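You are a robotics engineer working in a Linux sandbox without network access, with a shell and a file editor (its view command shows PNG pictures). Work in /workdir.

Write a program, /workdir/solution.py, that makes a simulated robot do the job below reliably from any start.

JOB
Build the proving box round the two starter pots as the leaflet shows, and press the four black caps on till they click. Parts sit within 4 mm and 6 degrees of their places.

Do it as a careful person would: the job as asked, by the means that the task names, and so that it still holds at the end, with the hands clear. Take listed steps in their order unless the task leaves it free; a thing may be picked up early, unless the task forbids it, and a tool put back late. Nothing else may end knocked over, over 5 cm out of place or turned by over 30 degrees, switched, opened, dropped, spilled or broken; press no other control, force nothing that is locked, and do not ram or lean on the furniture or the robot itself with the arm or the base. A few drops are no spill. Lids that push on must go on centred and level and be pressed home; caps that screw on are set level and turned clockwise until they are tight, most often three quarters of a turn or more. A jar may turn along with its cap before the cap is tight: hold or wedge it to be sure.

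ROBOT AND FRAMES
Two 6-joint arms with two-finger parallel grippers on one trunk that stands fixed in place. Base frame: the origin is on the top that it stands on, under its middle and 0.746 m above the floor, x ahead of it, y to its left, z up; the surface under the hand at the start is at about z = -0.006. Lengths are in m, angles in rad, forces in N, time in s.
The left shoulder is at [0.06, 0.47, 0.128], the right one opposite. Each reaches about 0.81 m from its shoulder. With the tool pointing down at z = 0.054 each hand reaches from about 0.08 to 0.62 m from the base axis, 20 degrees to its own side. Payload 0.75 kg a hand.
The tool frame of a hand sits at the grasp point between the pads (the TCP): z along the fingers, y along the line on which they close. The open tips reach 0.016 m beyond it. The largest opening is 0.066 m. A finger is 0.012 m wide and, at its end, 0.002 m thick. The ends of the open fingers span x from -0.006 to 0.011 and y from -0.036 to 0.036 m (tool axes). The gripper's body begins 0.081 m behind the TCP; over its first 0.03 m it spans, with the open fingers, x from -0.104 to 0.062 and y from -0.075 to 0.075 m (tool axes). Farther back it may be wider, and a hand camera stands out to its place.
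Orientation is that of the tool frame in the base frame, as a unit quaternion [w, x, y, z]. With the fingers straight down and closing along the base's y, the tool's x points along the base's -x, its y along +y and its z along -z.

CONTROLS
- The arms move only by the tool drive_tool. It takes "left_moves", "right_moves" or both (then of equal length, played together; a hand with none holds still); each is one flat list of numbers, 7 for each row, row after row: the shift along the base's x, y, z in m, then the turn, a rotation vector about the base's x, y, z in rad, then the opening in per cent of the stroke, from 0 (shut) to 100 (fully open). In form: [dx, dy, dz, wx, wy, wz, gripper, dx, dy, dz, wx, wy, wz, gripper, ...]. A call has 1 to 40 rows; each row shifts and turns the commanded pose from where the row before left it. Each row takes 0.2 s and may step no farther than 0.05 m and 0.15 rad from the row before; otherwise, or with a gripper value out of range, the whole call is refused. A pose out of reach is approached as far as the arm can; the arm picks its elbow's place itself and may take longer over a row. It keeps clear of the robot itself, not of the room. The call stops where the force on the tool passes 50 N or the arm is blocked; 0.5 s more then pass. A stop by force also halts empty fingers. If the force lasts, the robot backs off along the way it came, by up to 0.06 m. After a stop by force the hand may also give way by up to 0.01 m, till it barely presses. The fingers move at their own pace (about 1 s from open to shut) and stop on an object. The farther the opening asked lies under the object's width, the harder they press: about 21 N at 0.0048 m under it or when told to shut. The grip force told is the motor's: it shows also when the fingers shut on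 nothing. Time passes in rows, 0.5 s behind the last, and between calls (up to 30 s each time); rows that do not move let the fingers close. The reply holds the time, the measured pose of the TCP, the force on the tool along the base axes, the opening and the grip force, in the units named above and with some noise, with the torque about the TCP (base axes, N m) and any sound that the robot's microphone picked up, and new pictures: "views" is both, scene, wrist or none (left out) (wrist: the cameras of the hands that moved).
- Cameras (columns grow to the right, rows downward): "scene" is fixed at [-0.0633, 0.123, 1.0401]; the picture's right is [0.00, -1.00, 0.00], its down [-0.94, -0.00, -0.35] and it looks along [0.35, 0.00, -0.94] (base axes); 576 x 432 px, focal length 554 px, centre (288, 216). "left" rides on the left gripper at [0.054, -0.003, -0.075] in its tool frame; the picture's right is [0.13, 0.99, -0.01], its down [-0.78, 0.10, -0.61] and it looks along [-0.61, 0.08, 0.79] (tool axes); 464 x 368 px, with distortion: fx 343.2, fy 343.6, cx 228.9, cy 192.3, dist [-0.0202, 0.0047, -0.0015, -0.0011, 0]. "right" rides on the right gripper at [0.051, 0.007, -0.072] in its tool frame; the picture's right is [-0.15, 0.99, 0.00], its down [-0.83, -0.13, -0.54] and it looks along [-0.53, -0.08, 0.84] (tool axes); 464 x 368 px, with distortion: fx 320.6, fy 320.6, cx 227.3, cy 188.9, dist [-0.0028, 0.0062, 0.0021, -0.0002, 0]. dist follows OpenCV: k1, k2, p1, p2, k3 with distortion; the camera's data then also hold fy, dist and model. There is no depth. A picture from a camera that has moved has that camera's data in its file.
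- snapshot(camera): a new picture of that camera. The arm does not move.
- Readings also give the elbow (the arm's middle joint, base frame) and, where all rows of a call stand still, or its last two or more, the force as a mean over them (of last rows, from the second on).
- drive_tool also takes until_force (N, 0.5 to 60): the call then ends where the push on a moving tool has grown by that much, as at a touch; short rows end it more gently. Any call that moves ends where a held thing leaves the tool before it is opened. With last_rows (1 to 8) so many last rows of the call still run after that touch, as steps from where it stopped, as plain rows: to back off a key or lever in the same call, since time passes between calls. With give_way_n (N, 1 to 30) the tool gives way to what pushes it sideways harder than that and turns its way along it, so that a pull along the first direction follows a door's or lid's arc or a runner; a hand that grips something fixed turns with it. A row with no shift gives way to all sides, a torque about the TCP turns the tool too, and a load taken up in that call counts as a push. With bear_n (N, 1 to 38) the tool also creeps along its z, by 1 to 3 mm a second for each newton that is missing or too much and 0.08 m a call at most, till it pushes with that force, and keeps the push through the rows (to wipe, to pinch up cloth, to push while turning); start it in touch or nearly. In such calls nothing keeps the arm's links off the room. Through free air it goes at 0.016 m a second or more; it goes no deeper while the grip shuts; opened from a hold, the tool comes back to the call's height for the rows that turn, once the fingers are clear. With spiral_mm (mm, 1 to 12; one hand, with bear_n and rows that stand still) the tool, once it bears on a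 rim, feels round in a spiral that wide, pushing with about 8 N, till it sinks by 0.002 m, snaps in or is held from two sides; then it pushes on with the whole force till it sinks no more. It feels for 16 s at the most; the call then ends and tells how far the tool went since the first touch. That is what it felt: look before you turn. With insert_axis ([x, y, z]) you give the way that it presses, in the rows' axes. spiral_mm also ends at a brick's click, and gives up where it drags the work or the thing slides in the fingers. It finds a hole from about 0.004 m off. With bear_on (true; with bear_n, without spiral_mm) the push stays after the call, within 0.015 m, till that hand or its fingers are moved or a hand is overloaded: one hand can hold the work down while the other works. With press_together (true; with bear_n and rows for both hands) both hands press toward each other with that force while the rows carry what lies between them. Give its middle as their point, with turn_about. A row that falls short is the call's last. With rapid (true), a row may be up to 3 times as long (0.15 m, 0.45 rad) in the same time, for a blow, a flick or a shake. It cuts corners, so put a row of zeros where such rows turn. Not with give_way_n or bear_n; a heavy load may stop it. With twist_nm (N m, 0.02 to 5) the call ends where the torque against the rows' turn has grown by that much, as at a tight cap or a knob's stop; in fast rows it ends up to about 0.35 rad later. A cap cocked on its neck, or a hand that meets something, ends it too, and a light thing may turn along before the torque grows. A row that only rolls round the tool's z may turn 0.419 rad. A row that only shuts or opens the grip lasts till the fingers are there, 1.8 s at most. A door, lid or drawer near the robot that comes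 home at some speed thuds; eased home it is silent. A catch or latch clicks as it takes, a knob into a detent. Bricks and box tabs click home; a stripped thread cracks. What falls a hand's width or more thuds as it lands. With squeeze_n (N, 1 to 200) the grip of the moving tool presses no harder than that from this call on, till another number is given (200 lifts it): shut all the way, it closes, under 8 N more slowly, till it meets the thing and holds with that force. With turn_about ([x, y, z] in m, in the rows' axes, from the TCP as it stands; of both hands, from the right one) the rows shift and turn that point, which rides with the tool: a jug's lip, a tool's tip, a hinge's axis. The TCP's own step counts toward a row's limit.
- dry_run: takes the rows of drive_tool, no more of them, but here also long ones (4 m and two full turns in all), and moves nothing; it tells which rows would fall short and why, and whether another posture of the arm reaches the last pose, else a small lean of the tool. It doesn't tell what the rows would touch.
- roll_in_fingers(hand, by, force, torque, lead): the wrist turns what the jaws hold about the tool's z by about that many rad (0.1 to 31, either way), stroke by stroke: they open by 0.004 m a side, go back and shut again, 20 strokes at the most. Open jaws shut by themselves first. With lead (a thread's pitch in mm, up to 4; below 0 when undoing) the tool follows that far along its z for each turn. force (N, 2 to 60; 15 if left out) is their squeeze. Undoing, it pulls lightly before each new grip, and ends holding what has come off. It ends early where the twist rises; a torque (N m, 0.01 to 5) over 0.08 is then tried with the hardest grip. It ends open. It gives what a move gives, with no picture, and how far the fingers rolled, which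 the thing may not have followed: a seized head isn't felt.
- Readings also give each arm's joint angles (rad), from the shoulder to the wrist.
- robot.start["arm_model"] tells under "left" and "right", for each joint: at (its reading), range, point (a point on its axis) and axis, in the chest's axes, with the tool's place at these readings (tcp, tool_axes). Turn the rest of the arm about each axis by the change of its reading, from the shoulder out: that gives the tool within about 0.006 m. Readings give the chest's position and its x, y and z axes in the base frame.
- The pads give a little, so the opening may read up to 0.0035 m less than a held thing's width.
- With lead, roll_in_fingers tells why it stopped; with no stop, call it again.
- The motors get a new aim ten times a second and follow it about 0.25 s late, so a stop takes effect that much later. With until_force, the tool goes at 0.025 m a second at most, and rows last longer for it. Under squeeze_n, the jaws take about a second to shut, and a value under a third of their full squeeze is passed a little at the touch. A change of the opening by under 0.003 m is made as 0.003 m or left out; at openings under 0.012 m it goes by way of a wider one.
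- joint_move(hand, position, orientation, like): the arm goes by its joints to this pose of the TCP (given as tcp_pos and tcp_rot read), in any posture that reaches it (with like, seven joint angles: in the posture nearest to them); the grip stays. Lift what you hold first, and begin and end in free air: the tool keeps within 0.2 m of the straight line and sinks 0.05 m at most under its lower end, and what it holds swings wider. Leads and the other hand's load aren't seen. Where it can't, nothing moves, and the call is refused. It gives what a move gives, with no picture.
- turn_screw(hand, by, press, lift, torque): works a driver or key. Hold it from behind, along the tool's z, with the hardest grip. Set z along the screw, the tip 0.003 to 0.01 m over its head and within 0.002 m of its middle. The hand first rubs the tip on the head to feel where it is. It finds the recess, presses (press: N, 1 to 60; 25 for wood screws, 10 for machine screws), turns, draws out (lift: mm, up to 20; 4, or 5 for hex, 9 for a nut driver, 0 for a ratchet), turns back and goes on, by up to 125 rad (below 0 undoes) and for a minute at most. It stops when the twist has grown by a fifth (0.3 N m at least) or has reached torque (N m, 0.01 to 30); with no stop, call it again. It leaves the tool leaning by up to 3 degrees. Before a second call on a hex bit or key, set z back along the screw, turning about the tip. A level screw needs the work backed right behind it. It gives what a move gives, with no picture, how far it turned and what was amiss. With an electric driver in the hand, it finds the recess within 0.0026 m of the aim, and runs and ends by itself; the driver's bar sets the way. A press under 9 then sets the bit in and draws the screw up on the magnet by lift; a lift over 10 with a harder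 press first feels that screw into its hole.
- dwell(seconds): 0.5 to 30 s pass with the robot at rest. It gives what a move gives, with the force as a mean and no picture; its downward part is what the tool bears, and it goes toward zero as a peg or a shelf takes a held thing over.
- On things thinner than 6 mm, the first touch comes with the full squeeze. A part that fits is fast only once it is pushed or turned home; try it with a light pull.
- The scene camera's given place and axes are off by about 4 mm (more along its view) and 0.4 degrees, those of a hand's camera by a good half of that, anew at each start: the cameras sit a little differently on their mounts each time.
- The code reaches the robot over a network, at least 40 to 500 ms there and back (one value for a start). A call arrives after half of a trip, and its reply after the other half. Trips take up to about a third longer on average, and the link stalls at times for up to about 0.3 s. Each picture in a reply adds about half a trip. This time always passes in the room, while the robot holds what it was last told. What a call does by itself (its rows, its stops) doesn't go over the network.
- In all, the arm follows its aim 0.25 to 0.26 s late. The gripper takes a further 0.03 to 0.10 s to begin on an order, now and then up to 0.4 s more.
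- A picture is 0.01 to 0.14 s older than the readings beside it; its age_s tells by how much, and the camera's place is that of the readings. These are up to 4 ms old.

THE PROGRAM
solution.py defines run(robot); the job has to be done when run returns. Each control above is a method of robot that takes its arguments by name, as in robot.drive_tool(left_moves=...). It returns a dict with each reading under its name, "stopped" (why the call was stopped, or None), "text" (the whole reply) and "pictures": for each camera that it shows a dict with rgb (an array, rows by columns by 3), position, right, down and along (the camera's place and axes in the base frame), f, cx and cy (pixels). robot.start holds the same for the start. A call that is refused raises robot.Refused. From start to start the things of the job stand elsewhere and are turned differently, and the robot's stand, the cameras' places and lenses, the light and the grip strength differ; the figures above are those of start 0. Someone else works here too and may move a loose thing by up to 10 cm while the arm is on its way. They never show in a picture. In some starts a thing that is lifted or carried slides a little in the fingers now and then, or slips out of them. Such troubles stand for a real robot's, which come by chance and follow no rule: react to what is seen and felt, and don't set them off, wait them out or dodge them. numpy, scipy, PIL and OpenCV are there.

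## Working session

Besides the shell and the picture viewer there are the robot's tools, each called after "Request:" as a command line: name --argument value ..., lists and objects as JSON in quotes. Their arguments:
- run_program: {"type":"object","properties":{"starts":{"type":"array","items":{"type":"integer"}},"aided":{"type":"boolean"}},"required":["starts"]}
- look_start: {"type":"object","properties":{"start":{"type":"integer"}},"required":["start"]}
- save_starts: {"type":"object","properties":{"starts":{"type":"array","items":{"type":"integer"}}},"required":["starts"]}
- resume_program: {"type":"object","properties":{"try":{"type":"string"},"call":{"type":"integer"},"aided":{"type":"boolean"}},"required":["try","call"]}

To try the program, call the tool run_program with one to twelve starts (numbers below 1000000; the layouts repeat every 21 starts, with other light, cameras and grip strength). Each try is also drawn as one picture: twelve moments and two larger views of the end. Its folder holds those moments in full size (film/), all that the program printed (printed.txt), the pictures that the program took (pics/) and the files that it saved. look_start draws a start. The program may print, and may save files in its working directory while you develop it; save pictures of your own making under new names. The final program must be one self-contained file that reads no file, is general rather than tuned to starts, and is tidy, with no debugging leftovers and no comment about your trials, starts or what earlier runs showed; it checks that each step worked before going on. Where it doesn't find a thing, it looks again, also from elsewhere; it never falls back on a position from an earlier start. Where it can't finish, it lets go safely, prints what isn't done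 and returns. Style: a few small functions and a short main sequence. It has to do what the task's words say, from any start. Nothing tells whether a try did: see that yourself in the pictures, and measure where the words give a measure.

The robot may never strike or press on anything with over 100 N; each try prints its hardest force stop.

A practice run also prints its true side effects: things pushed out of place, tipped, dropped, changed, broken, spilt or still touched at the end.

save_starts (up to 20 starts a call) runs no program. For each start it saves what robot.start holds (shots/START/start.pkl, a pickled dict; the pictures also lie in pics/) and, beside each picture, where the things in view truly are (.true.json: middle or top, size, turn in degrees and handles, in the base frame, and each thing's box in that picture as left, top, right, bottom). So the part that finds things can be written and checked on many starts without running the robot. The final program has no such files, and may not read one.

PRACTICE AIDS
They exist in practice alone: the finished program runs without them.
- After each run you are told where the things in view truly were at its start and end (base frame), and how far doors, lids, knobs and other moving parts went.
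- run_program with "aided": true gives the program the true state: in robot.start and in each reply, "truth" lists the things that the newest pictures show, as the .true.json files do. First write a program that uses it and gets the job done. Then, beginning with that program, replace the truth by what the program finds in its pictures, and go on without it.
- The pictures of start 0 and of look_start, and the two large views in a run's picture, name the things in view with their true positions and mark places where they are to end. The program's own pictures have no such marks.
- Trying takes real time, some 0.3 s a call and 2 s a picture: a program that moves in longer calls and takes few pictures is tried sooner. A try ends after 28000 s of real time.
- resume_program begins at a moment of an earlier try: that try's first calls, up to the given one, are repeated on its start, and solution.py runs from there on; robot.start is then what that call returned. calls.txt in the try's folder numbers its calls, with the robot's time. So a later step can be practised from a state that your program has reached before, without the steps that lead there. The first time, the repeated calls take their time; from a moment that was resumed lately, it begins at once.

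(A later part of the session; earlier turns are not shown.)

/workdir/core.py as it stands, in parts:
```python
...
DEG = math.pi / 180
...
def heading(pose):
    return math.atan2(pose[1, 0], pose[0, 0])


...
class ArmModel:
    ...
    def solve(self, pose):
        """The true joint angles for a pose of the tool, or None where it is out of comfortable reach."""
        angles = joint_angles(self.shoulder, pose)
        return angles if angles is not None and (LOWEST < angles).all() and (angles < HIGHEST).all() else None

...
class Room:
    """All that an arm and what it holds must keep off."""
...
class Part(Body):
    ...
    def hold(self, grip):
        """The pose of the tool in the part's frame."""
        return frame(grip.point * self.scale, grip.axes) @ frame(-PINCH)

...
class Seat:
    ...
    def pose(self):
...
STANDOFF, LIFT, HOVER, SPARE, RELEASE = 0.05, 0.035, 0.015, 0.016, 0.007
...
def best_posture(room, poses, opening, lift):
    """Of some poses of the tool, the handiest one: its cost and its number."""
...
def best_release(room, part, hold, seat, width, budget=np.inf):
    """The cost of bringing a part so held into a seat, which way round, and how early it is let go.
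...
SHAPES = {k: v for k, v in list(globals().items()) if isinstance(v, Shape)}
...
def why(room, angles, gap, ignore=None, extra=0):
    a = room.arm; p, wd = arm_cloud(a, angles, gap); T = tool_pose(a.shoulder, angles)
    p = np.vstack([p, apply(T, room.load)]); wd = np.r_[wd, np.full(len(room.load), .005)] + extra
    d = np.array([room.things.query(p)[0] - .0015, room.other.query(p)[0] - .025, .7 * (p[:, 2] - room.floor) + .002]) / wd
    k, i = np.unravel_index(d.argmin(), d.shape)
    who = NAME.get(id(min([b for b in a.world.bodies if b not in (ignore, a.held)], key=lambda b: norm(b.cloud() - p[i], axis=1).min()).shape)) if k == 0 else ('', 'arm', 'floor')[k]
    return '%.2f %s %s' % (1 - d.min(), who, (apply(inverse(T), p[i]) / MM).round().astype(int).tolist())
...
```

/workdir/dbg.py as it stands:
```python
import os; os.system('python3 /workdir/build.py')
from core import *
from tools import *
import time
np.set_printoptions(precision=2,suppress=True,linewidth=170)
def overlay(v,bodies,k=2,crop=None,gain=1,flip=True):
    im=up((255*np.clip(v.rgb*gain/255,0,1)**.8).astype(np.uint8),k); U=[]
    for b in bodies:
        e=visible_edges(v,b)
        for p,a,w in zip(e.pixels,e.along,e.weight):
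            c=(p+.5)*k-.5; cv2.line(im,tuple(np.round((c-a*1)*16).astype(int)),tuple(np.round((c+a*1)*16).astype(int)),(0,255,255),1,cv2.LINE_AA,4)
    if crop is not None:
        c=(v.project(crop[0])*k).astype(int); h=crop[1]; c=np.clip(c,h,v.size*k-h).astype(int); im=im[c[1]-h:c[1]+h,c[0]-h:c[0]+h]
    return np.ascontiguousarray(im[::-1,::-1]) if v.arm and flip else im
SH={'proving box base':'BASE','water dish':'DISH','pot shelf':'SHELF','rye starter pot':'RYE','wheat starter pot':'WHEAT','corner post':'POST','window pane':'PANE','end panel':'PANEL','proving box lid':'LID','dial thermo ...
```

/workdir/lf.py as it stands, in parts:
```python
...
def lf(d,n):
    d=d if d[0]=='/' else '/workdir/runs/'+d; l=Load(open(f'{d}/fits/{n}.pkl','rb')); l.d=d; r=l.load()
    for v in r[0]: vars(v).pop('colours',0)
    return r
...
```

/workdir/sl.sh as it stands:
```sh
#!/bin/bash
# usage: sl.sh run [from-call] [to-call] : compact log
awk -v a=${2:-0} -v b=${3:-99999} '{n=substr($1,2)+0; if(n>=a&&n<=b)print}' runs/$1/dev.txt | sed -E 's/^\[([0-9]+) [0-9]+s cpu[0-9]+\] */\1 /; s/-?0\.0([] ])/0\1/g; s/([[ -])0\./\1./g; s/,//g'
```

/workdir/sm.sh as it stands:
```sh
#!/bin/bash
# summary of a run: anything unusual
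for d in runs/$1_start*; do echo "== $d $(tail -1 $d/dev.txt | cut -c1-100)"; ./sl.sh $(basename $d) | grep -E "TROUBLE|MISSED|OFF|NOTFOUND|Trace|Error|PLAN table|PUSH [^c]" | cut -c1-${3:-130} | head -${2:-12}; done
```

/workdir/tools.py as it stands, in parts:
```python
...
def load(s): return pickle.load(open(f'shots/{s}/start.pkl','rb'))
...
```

Request:
run_program --starts '[0,4,5,6,8,9,10,13]'

```text
start 0: the program ran to its end; ended at 2170 s after 824 calls; force stops 0; side effects: none; picture: runs/015_start0/film.png
truly, at the start (base frame, m): proving box base middle [0.35, 0.163, 0.012], turned -100.0 degrees; water dish middle [0.289, 0.513, 0.013], turned -146.0 degrees; pot shelf middle [0.397, 0.497, 0.03], turned -100.0 degrees; rye starter pot middle [0.279, 0.368, 0.036], turned -100.0 degrees; wheat starter pot middle [0.371, 0.351, 0.036], turned -100.0 degrees; corner post middle [0.273, -0.006, 0.073], turned -100.0 degrees; corner post middle [0.261, -0.075, 0.073], turned -10.0 degrees; corner post middle [0.249, -0.144, 0.073], turned -100.0 degrees; corner post middle [0.243, -0.188, 0.073], turned 171.0 degrees; window pane middle [0.394, -0.083, 0.054], turned -100.0 degrees; end panel middle [0.334, -0.036, 0.054], turned -100.0 degrees; window pane middle [0.455, -0.094, 0.054], turned -100.0 degrees; end panel middle [0.312, -0.163, 0.054], turned -100.0 degrees; proving box lid middle [0.498, 0.416, 0.022], turned 80.0 degrees; dial thermometer middle [0.367, -0.253, 0.021], turned -144.0 degrees; post cap middle [0.205, 0.006, 0.013], turned -100.0 degrees
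truly, at the end (base frame, m): proving box base middle [0.35, 0.163, 0.012], turned -100.0 degrees; corner post middle [0.315, 0.258, 0.077], turned -100.0 degrees; corner post middle [0.285, 0.086, 0.077], turned -11.0 degrees; window pane middle [0.3, 0.171, 0.075], turned -100.0 degrees; proving box lid middle [0.351, 0.162, 0.144], turned -100.0 degrees; dial thermometer middle [0.382, 0.157, 0.12], turned 162.0 degrees; post cap middle [0.315, 0.258, 0.144], turned 71.0 degrees; post cap middle [0.416, 0.24, 0.144], turned 36.0 degrees; post cap middle [0.386, 0.068, 0.144], turned -161.0 degrees; post cap middle [0.285, 0.086, 0.144], turned -137.0 degrees; washing-up liquid middle [0.482, -0.443, 0.107], turned -96.0 degrees; lid board middle [0.411, 0.432, -0.001], turned -100.0 degrees; kitchen roll middle [0.327, 0.726, 0.109], turned 94.0 degrees
The box is built and its four caps are pressed on.

start 4: the program ran to its end; ended at 284 s after 93 calls; force stops 0; side effects: none; picture: runs/015_start4/film.png
truly, at the start (base frame, m): proving box base middle [0.344, 0.176, 0.012], turned -88.0 degrees; water dish middle [0.217, 0.52, 0.013], turned -87.0 degrees; pot shelf middle [0.321, 0.524, 0.031], turned -88.0 degrees; rye starter pot middle [0.234, 0.366, 0.037], turned -88.0 degrees; wheat starter pot middle [0.327, 0.369, 0.037], turned -88.0 degrees; corner post middle [0.303, -0.006, 0.073], turned -88.0 degrees; corner post middle [0.306, -0.076, 0.073], turned 2.0 degrees; corner post middle [0.308, -0.146, 0.073], turned -88.0 degrees; corner post middle [0.311, -0.216, 0.073], turned -171.0 degrees; window pane middle [0.428, -0.047, 0.054], turned -95.0 degrees; end panel middle [0.369, -0.023, 0.054], turned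 -88.0 degrees; window pane middle [0.494, -0.078, 0.054], turned -68.0 degrees; end panel middle [0.374, -0.152, 0.054], turned -88.0 degrees; proving box lid middle [0.436, 0.464, 0.022], turned 92.0 degrees; post cap middle [0.234, -0.008, 0.013], turned -88.0 degrees; post cap middle [0.237, -0.078, 0.013], turned -88.0 degrees
truly, at the end (base frame, m): proving box base middle [0.344, 0.176, 0.012], turned -88.0 degrees; water dish middle [0.217, 0.52, 0.013], turned -87.0 degrees; pot shelf middle [0.321, 0.524, 0.031], turned -88.0 degrees; rye starter pot middle [0.234, 0.366, 0.037], turned -88.0 degrees; wheat starter pot middle [0.327, 0.369, 0.037], turned -88.0 degrees; corner post middle [0.303, -0.006, 0.073], turned -88.0 degrees; corner post middle [0.306, -0.076, 0.073], turned 2.0 degrees; corner post middle [0.308, -0.146, 0.073], turned -88.0 degrees; corner post middle [0.311, -0.216, 0.073], turned -171.0 degrees; window pane middle [0.428, -0.047, 0.054], turned -95.0 degrees; end panel middle [0.369, -0.023, 0.054], turned -88.0 degrees; window pane middle [0.494, -0.078, 0.054], turned -68.0 degrees; end panel middle [0.374, -0.152, 0.054], turned -88.0 degrees; proving box lid middle [0.436, 0.464, 0.022], turned 92.0 degrees; dial thermometer middle [0.494, -0.252, 0.021], turned -135.0 degrees; post cap middle [0.234, -0.008, 0.013], turned -88.0 degrees
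Not done: water dish, pot shelf, rye pot, wheat pot, post 1, post 2, post 3, post 4, left end panel, right end panel, back pane, front pane, lid, cap 1, cap 2, cap 3, cap 4, thermometer. The first of these failed because the left arm was stopped: out of reach.

start 5: the program ran to its end; ended at 617 s after 148 calls; force stops 0; side effects: none; picture: runs/015_start5/film.png
truly, at the start (base frame, m): proving box base middle [0.349, 0.179, 0.01], turned -92.0 degrees; water dish middle [0.252, 0.551, 0.011], turned 90.0 degrees; pot shelf middle [0.351, 0.524, 0.028], turned -92.0 degrees; rye starter pot middle [0.253, 0.383, 0.034], turned -92.0 degrees; wheat starter pot middle [0.346, 0.38, 0.034], turned -92.0 degrees; corner post middle [0.298, -0.003, 0.069], turned -92.0 degrees; corner post middle [0.295, -0.071, 0.069], turned -2.0 degrees; corner post middle [0.293, -0.138, 0.069], turned -92.0 degrees; corner post middle [0.313, -0.188, 0.069], turned -172.0 degrees; window pane middle [0.423, -0.061, 0.051], turned -92.0 degrees; end panel middle [0.36, -0.024, 0.051], turned -92.0 degrees; window pane middle [0.483, -0.063, 0.051], turned -92.0 degrees; end panel middle [0.356, -0.148, 0.051], turned -92.0 degrees; proving box lid middle [0.462, 0.46, 0.02], turned -97.0 degrees; dial thermometer middle [0.411, -0.223, 0.019], turned 167.0 degrees; post cap middle [0.231, -0.001, 0.011], turned -92.0 degrees
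truly, at the end (base frame, m): proving box base middle [0.349, 0.179, 0.01], turned -92.0 degrees; water dish middle [0.252, 0.551, 0.011], turned 90.0 degrees; pot shelf middle [0.351, 0.524, 0.028], turned -92.0 degrees; rye starter pot middle [0.253, 0.383, 0.034], turned -92.0 degrees; wheat starter pot middle [0.346, 0.38, 0.034], turned -92.0 degrees; corner post middle [0.298, -0.003, 0.069], turned -92.0 degrees; corner post middle [0.295, -0.071, 0.069], turned -2.0 degrees; corner post middle [0.293, -0.138, 0.069], turned -92.0 degrees; corner post middle [0.313, -0.188, 0.069], turned -172.0 degrees; window pane middle [0.423, -0.061, 0.051], turned -92.0 degrees; end panel middle [0.36, -0.024, 0.051], turned -92.0 degrees; window pane middle [0.483, -0.063, 0.051], turned -92.0 degrees; end panel middle [0.356, -0.148, 0.051], turned -92.0 degrees; proving box lid middle [0.462, 0.46, 0.02], turned -97.0 degrees; dial thermometer middle [0.411, -0.223, 0.019], turned 167.0 degrees; post cap middle [0.231, -0.001, 0.011], turned -92.0 degrees
Not done: water dish, pot shelf, rye pot, wheat pot, post 1, post 2, post 3, post 4, left end panel, right end panel, back pane, front pane, lid, cap 1, cap 2, cap 3, cap 4, thermometer. The first of these failed because no grip brings it to its seat.

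start 6: the program ran to its end; ended at 2421 s after 1188 calls; force stops 0; side effects: none; picture: runs/015_start6/film.png
truly, at the start (base frame, m): proving box base middle [0.349, -0.02, 0.015], turned -85.0 degrees; water dish middle [0.192, 0.332, 0.017], turned -178.0 degrees; pot shelf middle [0.31, 0.326, 0.033], turned -85.0 degrees; rye starter pot middle [0.231, 0.166, 0.039], turned -85.0 degrees; wheat starter pot middle [0.323, 0.174, 0.039], turned -85.0 degrees; corner post middle [0.323, -0.211, 0.071], turned -85.0 degrees; corner post middle [0.328, -0.276, 0.071], turned 5.0 degrees; corner post middle [0.333, -0.34, 0.071], turned -85.0 degrees; corner post middle [0.328, -0.425, 0.071], turned -2.0 degrees; window pane middle [0.449, -0.252, 0.054], turned -85.0 degrees; end panel middle [0.384, -0.224, 0.054], turned -85.0 degrees; window pane middle [0.506, -0.247, 0.054], turned -85.0 degrees; end panel middle [0.394, -0.343, 0.054], turned -85.0 degrees; proving box lid middle [0.427, 0.272, 0.025], turned -87.0 degrees; dial thermometer middle [0.443, -0.401, 0.024], turned 13.0 degrees; post cap middle [0.259, -0.216, 0.016], turned -85.0 degrees
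truly, at the end (base frame, m): proving box base middle [0.349, -0.02, 0.015], turned -85.0 degrees; pot shelf middle [0.35, -0.021, 0.051], turned 95.0 degrees; corner post middle [0.295, 0.057, 0.075], turned -86.0 degrees; corner post middle [0.404, -0.097, 0.075], turned 95.0 degrees; corner post middle [0.39, 0.065, 0.075], turned -175.0 degrees; corner post middle [0.309, -0.105, 0.075], turned 5.0 degrees; end panel middle [0.343, 0.061, 0.073], turned -175.0 degrees; window pane middle [0.302, -0.024, 0.073], turned -85.0 degrees; proving box lid middle [0.349, -0.02, 0.137], turned -85.0 degrees; dial thermometer middle [0.443, -0.401, 0.024], turned 13.0 degrees; post cap middle [0.295, 0.057, 0.137], turned -112.0 degrees; post cap middle [0.403, -0.097, 0.138], turned 55.0 degrees; post cap middle [0.309, -0.105, 0.137], turned 134.0 degrees; post cap middle [0.39, 0.064, 0.138], turned -72.0 degrees; washing-up liquid middle [0.527, -0.558, 0.111], turned 176.0 degrees; pane board middle [0.388, -0.303, 0.019], turned -85.0 degrees
Not done: cap 3, cap 4, thermometer. The first of these failed because it does not sit as it should.

start 8: the program ran to its end; ended at 2611 s after 1264 calls; force stops 0; side effects: none; picture: runs/015_start8/film.png
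truly, at the start (base frame, m): proving box base middle [0.329, -0.096, 0.008], turned -77.0 degrees; water dish middle [0.073, 0.226, 0.005], turned 83.0 degrees; pot shelf middle [0.241, 0.24, 0.025], turned -77.0 degrees; rye starter pot middle [0.182, 0.071, 0.031], turned -77.0 degrees; wheat starter pot middle [0.275, 0.093, 0.031], turned -77.0 degrees; corner post middle [0.331, -0.291, 0.063], turned -77.0 degrees; corner post middle [0.345, -0.353, 0.063], turned 13.0 degrees; corner post middle [0.36, -0.414, 0.063], turned -77.0 degrees; corner post middle [0.374, -0.476, 0.063], turned -167.0 degrees; window pane middle [0.459, -0.313, 0.047], turned -77.0 degrees; end panel middle [0.393, -0.295, 0.047], turned -77.0 degrees; window pane middle [0.514, -0.301, 0.047], turned -77.0 degrees; end panel middle [0.419, -0.409, 0.047], turned -77.0 degrees; proving box lid middle [0.364, 0.214, 0.018], turned 102.0 degrees; dial thermometer middle [0.618, -0.524, 0.007], turned -73.0 degrees; post cap middle [0.27, -0.305, 0.009], turned -77.0 degrees
truly, at the end (base frame, m): proving box base middle [0.329, -0.096, 0.008], turned -77.0 degrees; corner post middle [0.301, -0.184, 0.067], turned 13.0 degrees; corner post middle [0.357, -0.008, 0.067], turned -167.0 degrees; corner post middle [0.393, -0.163, 0.067], turned 103.0 degrees; corner post middle [0.266, -0.029, 0.067], turned -77.0 degrees; end panel middle [0.312, -0.018, 0.065], turned -167.0 degrees; window pane middle [0.284, -0.106, 0.065], turned 103.0 degrees; proving box lid middle [0.329, -0.096, 0.127], turned -77.0 degrees; dial thermometer middle [0.618, -0.524, 0.007], turned -73.0 degrees; post cap middle [0.301, -0.185, 0.127], turned 24.0 degrees; post cap middle [0.266, -0.029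, 0.127], turned 4.0 degrees; post cap middle [0.393, -0.163, 0.127], turned 86.0 degrees; post cap middle [0.357, -0.008, 0.129], turned -44.0 degrees; pane board middle [0.406, -0.371, 0.012], turned -77.0 degrees; lid board middle [0.28, 0.185, -0.003], turned -77.0 degrees
Not done: cap 4, thermometer. The first of these failed because it does not sit as it should.

start 9: the program ran to its end; ended at 272 s after 76 calls; force stops 0; side effects: none; picture: runs/015_start9/film.png
truly, at the start (base frame, m): proving box base middle [0.338, 0.2, 0.012], turned -89.0 degrees; water dish middle [0.197, 0.55, 0.013], turned 125.0 degrees; pot shelf middle [0.321, 0.545, 0.03], turned -89.0 degrees; rye starter pot middle [0.23, 0.397, 0.036], turned -89.0 degrees; wheat starter pot middle [0.324, 0.399, 0.036], turned -89.0 degrees; corner post middle [0.296, 0.018, 0.072], turned -89.0 degrees; corner post middle [0.298, -0.051, 0.072], turned 1.0 degrees; corner post middle [0.299, -0.121, 0.072], turned -89.0 degrees; corner post middle [0.301, -0.19, 0.072], turned -80.0 degrees; window pane middle [0.428, -0.034, 0.054], turned -89.0 degrees; end panel middle [0.361, 0.0, 0.054], turned -89.0 degrees; window pane middle [0.489, -0.033, 0.054], turned -89.0 degrees; end panel middle [0.364, -0.127, 0.054], turned -89.0 degrees; proving box lid middle [0.435, 0.487, 0.022], turned 91.0 degrees; dial thermometer middle [0.443, -0.16, 0.021], turned -163.0 degrees; post cap middle [0.228, 0.016, 0.013], turned -89.0 degrees
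truly, at the end (base frame, m): proving box base middle [0.338, 0.2, 0.012], turned -89.0 degrees; water dish middle [0.197, 0.55, 0.013], turned 125.0 degrees; pot shelf middle [0.321, 0.545, 0.03], turned -89.0 degrees; rye starter pot middle [0.23, 0.397, 0.036], turned -89.0 degrees; wheat starter pot middle [0.324, 0.399, 0.036], turned -89.0 degrees; corner post middle [0.296, 0.018, 0.072], turned -89.0 degrees; corner post middle [0.298, -0.051, 0.072], turned 1.0 degrees; corner post middle [0.299, -0.121, 0.072], turned -89.0 degrees; corner post middle [0.301, -0.19, 0.072], turned -80.0 degrees; window pane middle [0.428, -0.034, 0.054], turned -89.0 degrees; end panel middle [0.361, 0.0, 0.054], turned -89.0 degrees; window pane middle [0.489, -0.033, 0.054], turned -89.0 degrees; end panel middle [0.364, -0.127, 0.054], turned -89.0 degrees; proving box lid middle [0.435, 0.487, 0.022], turned 91.0 degrees; dial thermometer middle [0.443, -0.16, 0.021], turned -163.0 degrees; post cap middle [0.228, 0.016, 0.013], turned -89.0 degrees
Not done: water dish, pot shelf, rye pot, wheat pot, post 1, post 2, post 3, post 4, left end panel, right end panel, back pane, front pane, lid, cap 1, cap 2, cap 3, cap 4, thermometer. The first of these failed because the left arm was stopped: out of reach.

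start 10: the program ran to its end; ended at 2088 s after 840 calls; force stops 0; side effects: none; picture: runs/015_start10/film.png
truly, at the start (base frame, m): proving box base middle [0.338, 0.07, 0.013], turned -103.0 degrees; water dish middle [0.317, 0.458, 0.013], turned 73.0 degrees; pot shelf middle [0.405, 0.412, 0.031], turned -103.0 degrees; wheat starter pot middle [0.371, 0.264, 0.037], turned -103.0 degrees; corner post middle [0.251, -0.091, 0.075], turned -103.0 degrees; corner post middle [0.235, -0.161, 0.075], turned -13.0 degrees; corner post middle [0.219, -0.232, 0.075], turned -103.0 degrees; corner post middle [0.203, -0.303, 0.075], turned 167.0 degrees; window pane middle [0.372, -0.177, 0.056], turned -103.0 degrees; end panel middle [0.313, -0.126, 0.056], turned -103.0 degrees; window pane middle [0.434, -0.191, 0.056], turned -103.0 degrees; end panel middle [0.283, -0.255, 0.056], turned -103.0 degrees; proving box lid middle [0.511, 0.338, 0.022], turned 76.0 degrees; dial thermometer middle [0.431, -0.33, 0.022], turned -43.0 degrees; post cap middle [0.182, -0.075, 0.014], turned -103.0 degrees; post cap middle [0.127, -0.269, 0.014], turned 3.0 degrees
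truly, at the end (base frame, m): proving box base middle [0.338, 0.07, 0.013], turned -103.0 degrees; corner post middle [0.307, 0.17, 0.08], turned -103.0 degrees; corner post middle [0.266, -0.006, 0.08], turned -14.0 degrees; corner post middle [0.41, 0.147, 0.08], turned 167.0 degrees; end panel middle [0.358, 0.159, 0.077], turned -13.0 degrees; window pane middle [0.287, 0.083, 0.077], turned -103.0 degrees; proving box lid middle [0.338, 0.07, 0.148], turned -103.0 degrees; dial thermometer middle [0.369, 0.063, 0.124], turned -151.0 degrees; post cap middle [0.41, 0.147, 0.148], turned -76.0 degrees; post cap middle [0.307, 0.17, 0.148], turned -133.0 degrees; post cap middle [0.266, -0.006, 0.148], turned 17.0 degrees; post cap middle [0.369, -0.03, 0.148], turned 54.0 degrees; washing-up liquid middle [0.25, 0.654, 0.106], turned 69.0 degrees; lid board middle [0.416, 0.345, -0.001], turned -103.0 degrees; pane board middle [0.289, -0.211, 0.017], turned -103.0 degrees
The box is built and its four caps are pressed on.

start 13: the program ran to its end; ended at 1989 s after 833 calls; force stops 0; side effects: none; picture: runs/015_start13/film.png
truly, at the start (base frame, m): proving box base middle [0.348, -0.126, 0.011], turned -78.0 degrees; water dish middle [0.132, 0.179, 0.013], turned -43.0 degrees; pot shelf middle [0.265, 0.214, 0.03], turned -78.0 degrees; rye starter pot middle [0.205, 0.042, 0.035], turned -78.0 degrees; wheat starter pot middle [0.297, 0.061, 0.035], turned -78.0 degrees; corner post middle [0.342, -0.315, 0.07], turned -78.0 degrees; corner post middle [0.356, -0.381, 0.07], turned 12.0 degrees; corner post middle [0.37, -0.447, 0.07], turned -78.0 degrees; corner post middle [0.384, -0.513, 0.07], turned -168.0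 degrees; window pane middle [0.478, -0.341, 0.052], turned -78.0 degrees; end panel middle [0.408, -0.32, 0.052], turned -78.0 degrees; window pane middle [0.537, -0.328, 0.052], turned -78.0 degrees; end panel middle [0.433, -0.442, 0.052], turned -78.0 degrees; proving box lid middle [0.401, 0.168, 0.022], turned 102.0 degrees; dial thermometer middle [0.573, -0.505, 0.01], turned 25.0 degrees; post cap middle [0.305, -0.461, 0.012], turned -78.0 degrees
truly, at the end (base frame, m): proving box base middle [0.348, -0.126, 0.011], turned -78.0 degrees; pot shelf middle [0.348, -0.125, 0.049], turned 102.0 degrees; corner post middle [0.281, -0.054, 0.074], turned -78.0 degrees; corner post middle [0.379, -0.033, 0.074], turned -168.0 degrees; corner post middle [0.414, -0.198, 0.074], turned 102.0 degrees; corner post middle [0.316, -0.219, 0.074], turned 12.0 degrees; end panel middle [0.365, -0.209, 0.072], turned -168.0 degrees; window pane middle [0.299, -0.137, 0.072], turned 102.0 degrees; end panel middle [0.33, -0.043, 0.072], turned 12.0 degrees; proving box lid middle [0.347, -0.126, 0.138], turned -78.0 degrees; dial thermometer middle [0.377, -0.12, 0.115], turned 78.0 degrees; post cap middle [0.414, -0.198, 0.138], turned 75.0 degrees; post cap middle [0.316, -0.219, 0.138], turned 166.0 degrees; post cap middle [0.281, -0.054, 0.138], turned 54.0 degrees; post cap middle [0.379, -0.033, 0.138], turned 60.0 degrees; washing-up liquid middle [0.157, -0.643, 0.106], turned -155.0 degrees
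The box is built and its four caps are pressed on.
```

```bash
cd /workdir && ./sm.sh 015 10 150
```

```text
== runs/015_start0 [824 2170s cpu130] END []
280 MISSED [-.9 .9 16.5][-.1 .3 .8]
320 MISSED [.7 -8.3 94.6][-9.0 1.3 .2]
373 MISSED [1.2 6.2 99.4][3.0 .5 -.8]
== runs/015_start10 [840 2088s cpu143] END []
123 TROUBLE it is not where it was @ lose<approach<pick<move<fill
154 MISSED [-.1 -1.2 2.1][-1.0 .8 .5]
176 TROUBLE it slipped out of the fingers @ lose<heed<send<follow<glide
356 MISSED [-2.4 -.1 104.4][0 0 -.3]
370 MISSED [-2.2 -.4 104.3][.1 -.2 -.1]
378 MISSED [-2.9 .4 104.1][.4 .1 -.4]
432 MISSED [.8 3.0 103.1][1.1 0 -.2]
445 MISSED [.6 4.9 104.1][.4 .7 -.1]
454 MISSED [.9 4.9 104.5][.4 .7 .3]
== runs/015_start13 [833 1989s cpu146] END []
106 MISSED [2.1 -.2 3.9][.4 -.4 0]
470 MISSED [.9 0 95.9][-.8 -.9 -.3]
483 MISSED [-1.1 .5 97.3][-.9 .2 0]
509 PLAN table left .11 lean 0 [404.0 164.4 2.9]
554 MISSED [.2 -.2 16.7][-.2 .8 -.3]
652 TROUBLE it is not where it was @ lose<approach<pick<move<fill
== runs/015_start4 [93 284s cpu37] END ['water dish', 'pot shelf', 'rye pot', 'wheat pot', 'post 1', 'post 2', 'post 3'
71 TROUBLE the left arm was stopped: out of reach @ heed<send<follow<glide<pick
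74 TROUBLE the left arm was stopped: out of reach @ heed<send<follow<glide<pick
77 TROUBLE the left arm was stopped: out of reach @ heed<send<follow<glide<pick
80 TROUBLE the left arm was stopped: out of reach @ heed<send<follow<glide<pick
83 TROUBLE the left arm was stopped: out of reach @ heed<send<follow<glide<pick
86 TROUBLE the left arm was stopped: out of reach @ heed<send<follow<glide<pick
89 TROUBLE the left arm was stopped: out of reach @ heed<send<follow<glide<pick
92 TROUBLE the left arm was stopped: out of reach @ heed<send<follow<glide<pick
92 TROUBLE the left arm was stopped: out of reach @ persist<build<run<run<<module><_run_code<_run_module_as_main
== runs/015_start5 [148 617s cpu54] END ['water dish', 'pot shelf', 'rye pot', 'wheat pot', 'post 1', 'post 2', 'post 3
67 TROUBLE no grip brings it to its seat @ lose<next_move<fill<persist<build<run
79 TROUBLE no grip brings it to its seat @ lose<next_move<fill<persist<build<run
90 TROUBLE no grip brings it to its seat @ lose<next_move<fill<persist<build<run
102 TROUBLE no grip brings it to its seat @ lose<next_move<fill<persist<build<run
113 TROUBLE no grip brings it to its seat @ lose<next_move<fill<persist<build<run
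125 TROUBLE no grip brings it to its seat @ lose<next_move<fill<persist<build<run
134 TROUBLE no grip brings it to its seat @ lose<next_move<fill<persist<build<run
147 TROUBLE no grip brings it to its seat @ lose<next_move<fill<persist<build<run
147 TROUBLE no grip brings it to its seat @ persist<build<run<run<<module><_run_code<_run_module_as_main
== runs/015_start6 [1188 2420s cpu159] END ['cap 3', 'cap 4', 'thermometer']
118 TROUBLE it jams in its seat @ lower<place<move<fill
131 MISSED [1.1 .3 4.9][.4 -.1 0]
388 MISSED [-2.3 1.3 93.1][.2 -.2 .3]
441 MISSED [-1.0 1.4 91.9][.3 .1 -.6]
491 MISSED [-3.0 .8 91.7][-1.0 -.1 0]
507 MISSED [-2.3 .3 92.4][-.4 .4 .2]
519 MISSED [-.7 -.2 92.2][-.5 -.3 .1]
547 MISSED [-2.5 3.5 91.4][.8 1.6 -.3]
567 MISSED [-2.9 -1.2 92.7][-.3 .5 0]
622 MISSED [-2.0 1.5 92.6][-.2 -.2 .3]
== runs/015_start8 [1264 2611s cpu160] END ['cap 4', 'thermometer']
68 NOTFOUND THERMOMETER  [24 13 13 4]
76 TROUBLE it is not where it was @ lose<approach<pick<move<fill
96 TROUBLE it sits badly in the fingers @ bring_over<place<move<fill
98 TROUBLE it sits badly in the fingers @ bring_over<place<move<fill
122 FINAL table OFF [3.5 -.7 1.4][-1.2 -.9 -.2] doubt .78
158 MISSED [1.8 .5 3.4][.1 -.3 0]
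186 MISSED [1.0 -.4 5.7][.6 -.1 0]
539 MISSED [-.9 -1.8 90.5][-1.0 -.4 .1]
560 MISSED [-2.2 1.1 91.7][-.2 -.1 -.1]
577 MISSED [-2.1 .9 91.6][-.2 .3 -.9]
== runs/015_start9 [76 272s cpu38] END ['water dish', 'pot shelf', 'rye pot', 'wheat pot', 'post 1', 'post 2', 'post 3'
68 TROUBLE the left arm was stopped: out of reach @ heed<send<follow<travel<approach<pick
69 TROUBLE the left arm was stopped: out of reach @ heed<send<follow<travel<approach<pick
70 TROUBLE the left arm was stopped: out of reach @ heed<send<follow<travel<approach<pick
71 TROUBLE the left arm was stopped: out of reach @ heed<send<follow<travel<approach<pick
72 TROUBLE the left arm was stopped: out of reach @ heed<send<follow<travel<approach<pick
73 TROUBLE the left arm was stopped: out of reach @ heed<send<follow<travel<approach<pick
74 TROUBLE the left arm was stopped: out of reach @ heed<send<follow<travel<approach<pick
75 TROUBLE the left arm was stopped: out of reach @ heed<send<follow<travel<approach<pick
75 TROUBLE the left arm was stopped: out of reach @ persist<build<run<run<<module><_run_code<_run_module_as_main
```

```bash
cd /workdir; ./sl.sh 015_start4 66 75 | cut -c1-260; ./sl.sh 015_start9 66 70 | cut -c1-260; cat > t31.py <<'E'
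from lf import *
import sys
def calls(run):
    f=open(f'/workdir/runs/{run}/calls.pkl','rb'); L=[]
    while True:
        try: L.append(pickle.load(f))
        except EOFError: return L
if __name__=='__main__':
  np.set_printoptions(precision=3)
  for run,ns in (('015_start4',(69,70,71,72,73,74)),('015_start9',(67,68,69,70))):
    L=calls(run)
    for n in ns:
        nme,kw,r=L[n]; print(n,r['left_joint angles'],r['left_tcp_pos'],r['left_tcp_rot'],[l for l in r['text'].split('\n') if 'reach' in l])
  print(L[0][2]['arm_model']['left']['range'])
E
python3 t31.py
```

```text
67 FOUND LEAFLET  [56 25 21 11] [610.9 186.7 123.5]t3
67 FOUND LID  [67 26 20 16] [439.7 465.6 6.8]t0
67 FOUND SHELF  [75 30 15 10] [324.9 525.9 24.3]t0
67 FOUND RYE  [67 25 15 13] [236.2 367.8 60.4]t1
67 FOUND WHEAT  [63 14 11 6] [329.4 370.9 60.4]t0
67 FOUND DISH  [66 48 36 29] [219.9 522.2 9.0]t3
67 FOUND PANEL  [54 48 30 23 20] [376.1 -151.6 52.2]t3 [368.9 -22.3 50.5]t2
67 FOUND POST  [67 60 58 53 14 11 9] [312.2 -215.5 69.1]t0 [307.6 -74.8 70]t1 [309.8 -145.0 69.7]t0 [304.9 -4.4 70.2]t0
67 FOUND PANE  [62 56 32 15 13] [496.4 -78.0 52.9]t5 [429.3 -47.1 53.6]t2
67 FOUND CAP  [80 78 76 63 6] [235.5 -7.2 13.0]t1 [237.9 -77.7 12.8]t1 [248.3 -217.7 10.6]t2 [175.1 -206.7 .7]t1
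67 FOUND THERMOMETER  [70 19 16 14] [481.1 -238.1 18.3]t91
67 FOUND TUBE  [53] [477.4 -204.1 17.8]t3
67 BASE [345.8 176.4 -7.9] -88.09 1.035
67 PLAN water dish left .04 lean 8 [220.3 521.9 .3]
70 fit#1 DISH l ok 85/58/2+ [-.3 .2 .5] [.2 .4 -.1]
70 colour .68
71 TROUBLE the left arm was stopped: out of reach @ heed<send<follow<glide<pick
71 PLAN water dish left .04 lean 8 [220 522.0 .8]
73 fit#2 DISH l ok 86/59/1+ [-.1 0 .3] [.2 .3 0]
73 colour .67
74 TROUBLE the left arm was stopped: out of reach @ heed<send<follow<glide<pick
74 PLAN water dish left .04 lean 8 [220 522.0 1.2]
66 FOUND LEAFLET  [63 25 18 12] [603.7 197.7 127.3]t3
66 FOUND LID  [68 29 23 15] [424.3 491.2 7.9]t0
66 FOUND SHELF  [71 16 16 7] [309.5 548.2 25.0]t0
66 FOUND RYE  [66 27 14 13] [220.5 400.1 61.2]t1
66 FOUND WHEAT  [64 16 15 12] [313.9 402.9 61.2]t1
66 FOUND DISH  [68 33 25 24] [186.5 552.1 12.2]t1
66 FOUND PANEL  [61 58 29 29 24] [355.2 4.5 54.7]t3 [359.1 -122.5 54.0]t2
66 FOUND POST  [70 66 57 56 14 12 4] [296.3 -186.2 70.4]t0 [294.2 -116.8 70.3]t0 [289.9 21.8 70.5]t0 [292.0 -47.8 70.5]t0
66 FOUND PANE  [62 57 43 37] [483.0 -27.3 54.2]t3 [422.0 -30.5 54.9]t4
66 FOUND CAP  [82 81 81 76 38 23] [223.9 -49.9 13.8]t1 [235.9 -155.3 13.8]t1 [221.5 19.4 14.9]t1 [218.1 -188.0 13.9]t1
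66 FOUND THERMOMETER  [59 34 30 22] [431.9 -135.1 21.2]t92
66 FOUND TUBE  [52] [459.5 -174.3 18.5]t4
66 BASE [330.2 203.7 -5.7] -88.18 1.017
66 PLAN water dish left .44 lean 30 [186.6 552.1 3.7]
68 TROUBLE the left arm was stopped: out of reach @ heed<send<follow<travel<approach<pick
68 PLAN water dish left .44 lean 30 [186.6 552.1 3.7]
69 TROUBLE the left arm was stopped: out of reach @ heed<send<follow<travel<approach<pick
69 PLAN water dish left .44 lean 30 [186.6 552.1 3.7]
70 TROUBLE the left arm was stopped: out of reach @ heed<send<follow<travel<approach<pick
70 PLAN water dish left .44 lean 30 [186.6 552.1 3.7]
69 [-0.614, -0.504, 0.0, 2.587, 0.255, 1.103, 0.866] [0.2192, 0.5274, 0.0781] [0.035, 0.713, -0.691, 0.108] []
70 [-0.614, -0.504, 0.0, 2.587, 0.255, 1.103, 0.866] [0.2192, 0.5274, 0.0781] [0.035, 0.713, -0.691, 0.108] []
71 [-0.6, -0.475, 0.0, 2.604, 0.258, 1.059, 0.869] [0.2203, 0.5262, 0.0684] [0.038, 0.713, -0.692, 0.107] ["left hand out of reach, approached as far as the arm can: row 3 (row 3: the arm would meet the robot's body; short by 0.007 m and 0.0 rad)"]
72 [-0.588, -0.496, 0.0, 2.588, 0.244, 1.107, 0.894] [0.2177, 0.5233, 0.0758] [0.045, 0.713, -0.692, 0.101] []
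73 [-0.588, -0.496, 0.0, 2.588, 0.244, 1.107, 0.894] [0.2177, 0.5233, 0.0758] [0.045, 0.713, -0.692, 0.101] []
74 [-0.578, -0.48, 0.0, 2.597, 0.246, 1.079, 0.899] [0.2196, 0.5232, 0.071] [0.043, 0.713, -0.693, 0.101] ["left hand out of reach, approached as far as the arm can: row 2 (row 2: the arm would meet the robot's body; short by 0.003 m and 0.0 rad)"]
67 [0.394, -0.131, 0.0, 1.051, -0.562, 1.908, 0.251] [0.3782, 0.4469, 0.4482] [0.22, -0.065, 0.956, 0.184] []
68 [0.098, -0.333, 0.0, 2.541, -0.354, 1.237, 2.423] [0.2122, 0.5211, 0.0714] [-0.103, 0.86, -0.462, -0.189] ["left hand out of reach, approached as far as the arm can: row 34 (row 34: the arm would meet the robot's body; short by 0.003 m and 0.0 rad)"]
69 [0.098, -0.333, 0.0, 2.541, -0.354, 1.237, 2.423] [0.212, 0.5211, 0.0714] [-0.103, 0.861, -0.461, -0.189] ["left hand out of reach, approached as far as the arm can: row 1 (row 1: the arm would meet the robot's body; short by 0.01 m and 0.017 rad)"]
70 [0.098, -0.333, 0.0, 2.541, -0.354, 1.237, 2.423] [0.212, 0.5211, 0.0713] [-0.103, 0.861, -0.461, -0.189] ["left hand out of reach, approached as far as the arm can: row 1 (row 1: the arm would meet the robot's body; short by 0.009 m and 0.017 rad)"]
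[[-3.05433, 3.05433], [-1.81514, 1.22173], [0.0, 0.0], [0.03491, 3.10669], [-3.05433, 3.05433], [-1.8326, 2.19911], [-3.05433, 3.05433]]
```

```bash
cd /workdir && ls runs/015_start5/fits/fill* | head -3; ./sl.sh 015_start5 60 68 | grep -E "DISH|BASE|SHELF"; cat > t30.py <<'E'
from lf import *
import sys
run,name,shape,si=sys.argv[1:5]
S,step=lf(run,name); w=S[0].ground.world; p=[b for b in w.bodies if b.shape is SHAPES[shape] and not b.seat][0]; seat=S[int(si)]
np.set_printoptions(precision=2)
print(p.pose[:3,3],heading(p.pose)/DEG,p.pose[:3,2],seat.pose[:3,3],heading(seat.pose)/DEG)
for a in w.arms:
    room=Room(a,p)
    for g in p.grips:
        H=[x@p.hold(g) for x in p.alike]; wd=g.width*p.scale
        c=best_posture(room,[p.pose@h for h in H],min(wd+SPARE,.066),LIFT)[0]; r=best_release(room,p,H[0],seat,wd)[0]
        if r<9 or c<9: print(a.name,'%.0f'%(math.asin(g.axes[0,2])/DEG),'%.2f %.2f'%(c,r),*[why(room,q,min(wd+SPARE,.066),p) for h in H if c>9 and (q:=a.solve(p.pose@h)) is not None],'|',*[why(room,q,wd+RELEASE,p) for h in H if r>9 and (q:=a.solve(seat.pose@h)) is not None])
E
python3 t30.py 015_start5 fill67 DISH 0
```

```text
runs/015_start5/fits/fill102.pkl
runs/015_start5/fits/fill113.pkl
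runs/015_start5/fits/fill125.pkl
67 FOUND SHELF  [77 18 12 9] [349.3 524.8 26.2]t0
67 FOUND DISH  [75 65 42 41] [666.2 359.0 10.3]t0
67 BASE [348.7 181.2 -5.0] -91.79 .990Traceback (most recent call last):
  File "/workdir/t30.py", line 4, in <module>
    S,step=lf(run,name); w=S[0].ground.world; p=[b for b in w.bodies if b.shape is SHAPES[shape] and not b.seat][0]; seat=S[int(si)]
                                                ~~~~~~~~~~~~~~~~~~~~~~~~~~~~~~~~~~~~~~~~~~~~~~~~~~~~~~~~~~~~~~~~^^^
IndexError: list index out of range
```

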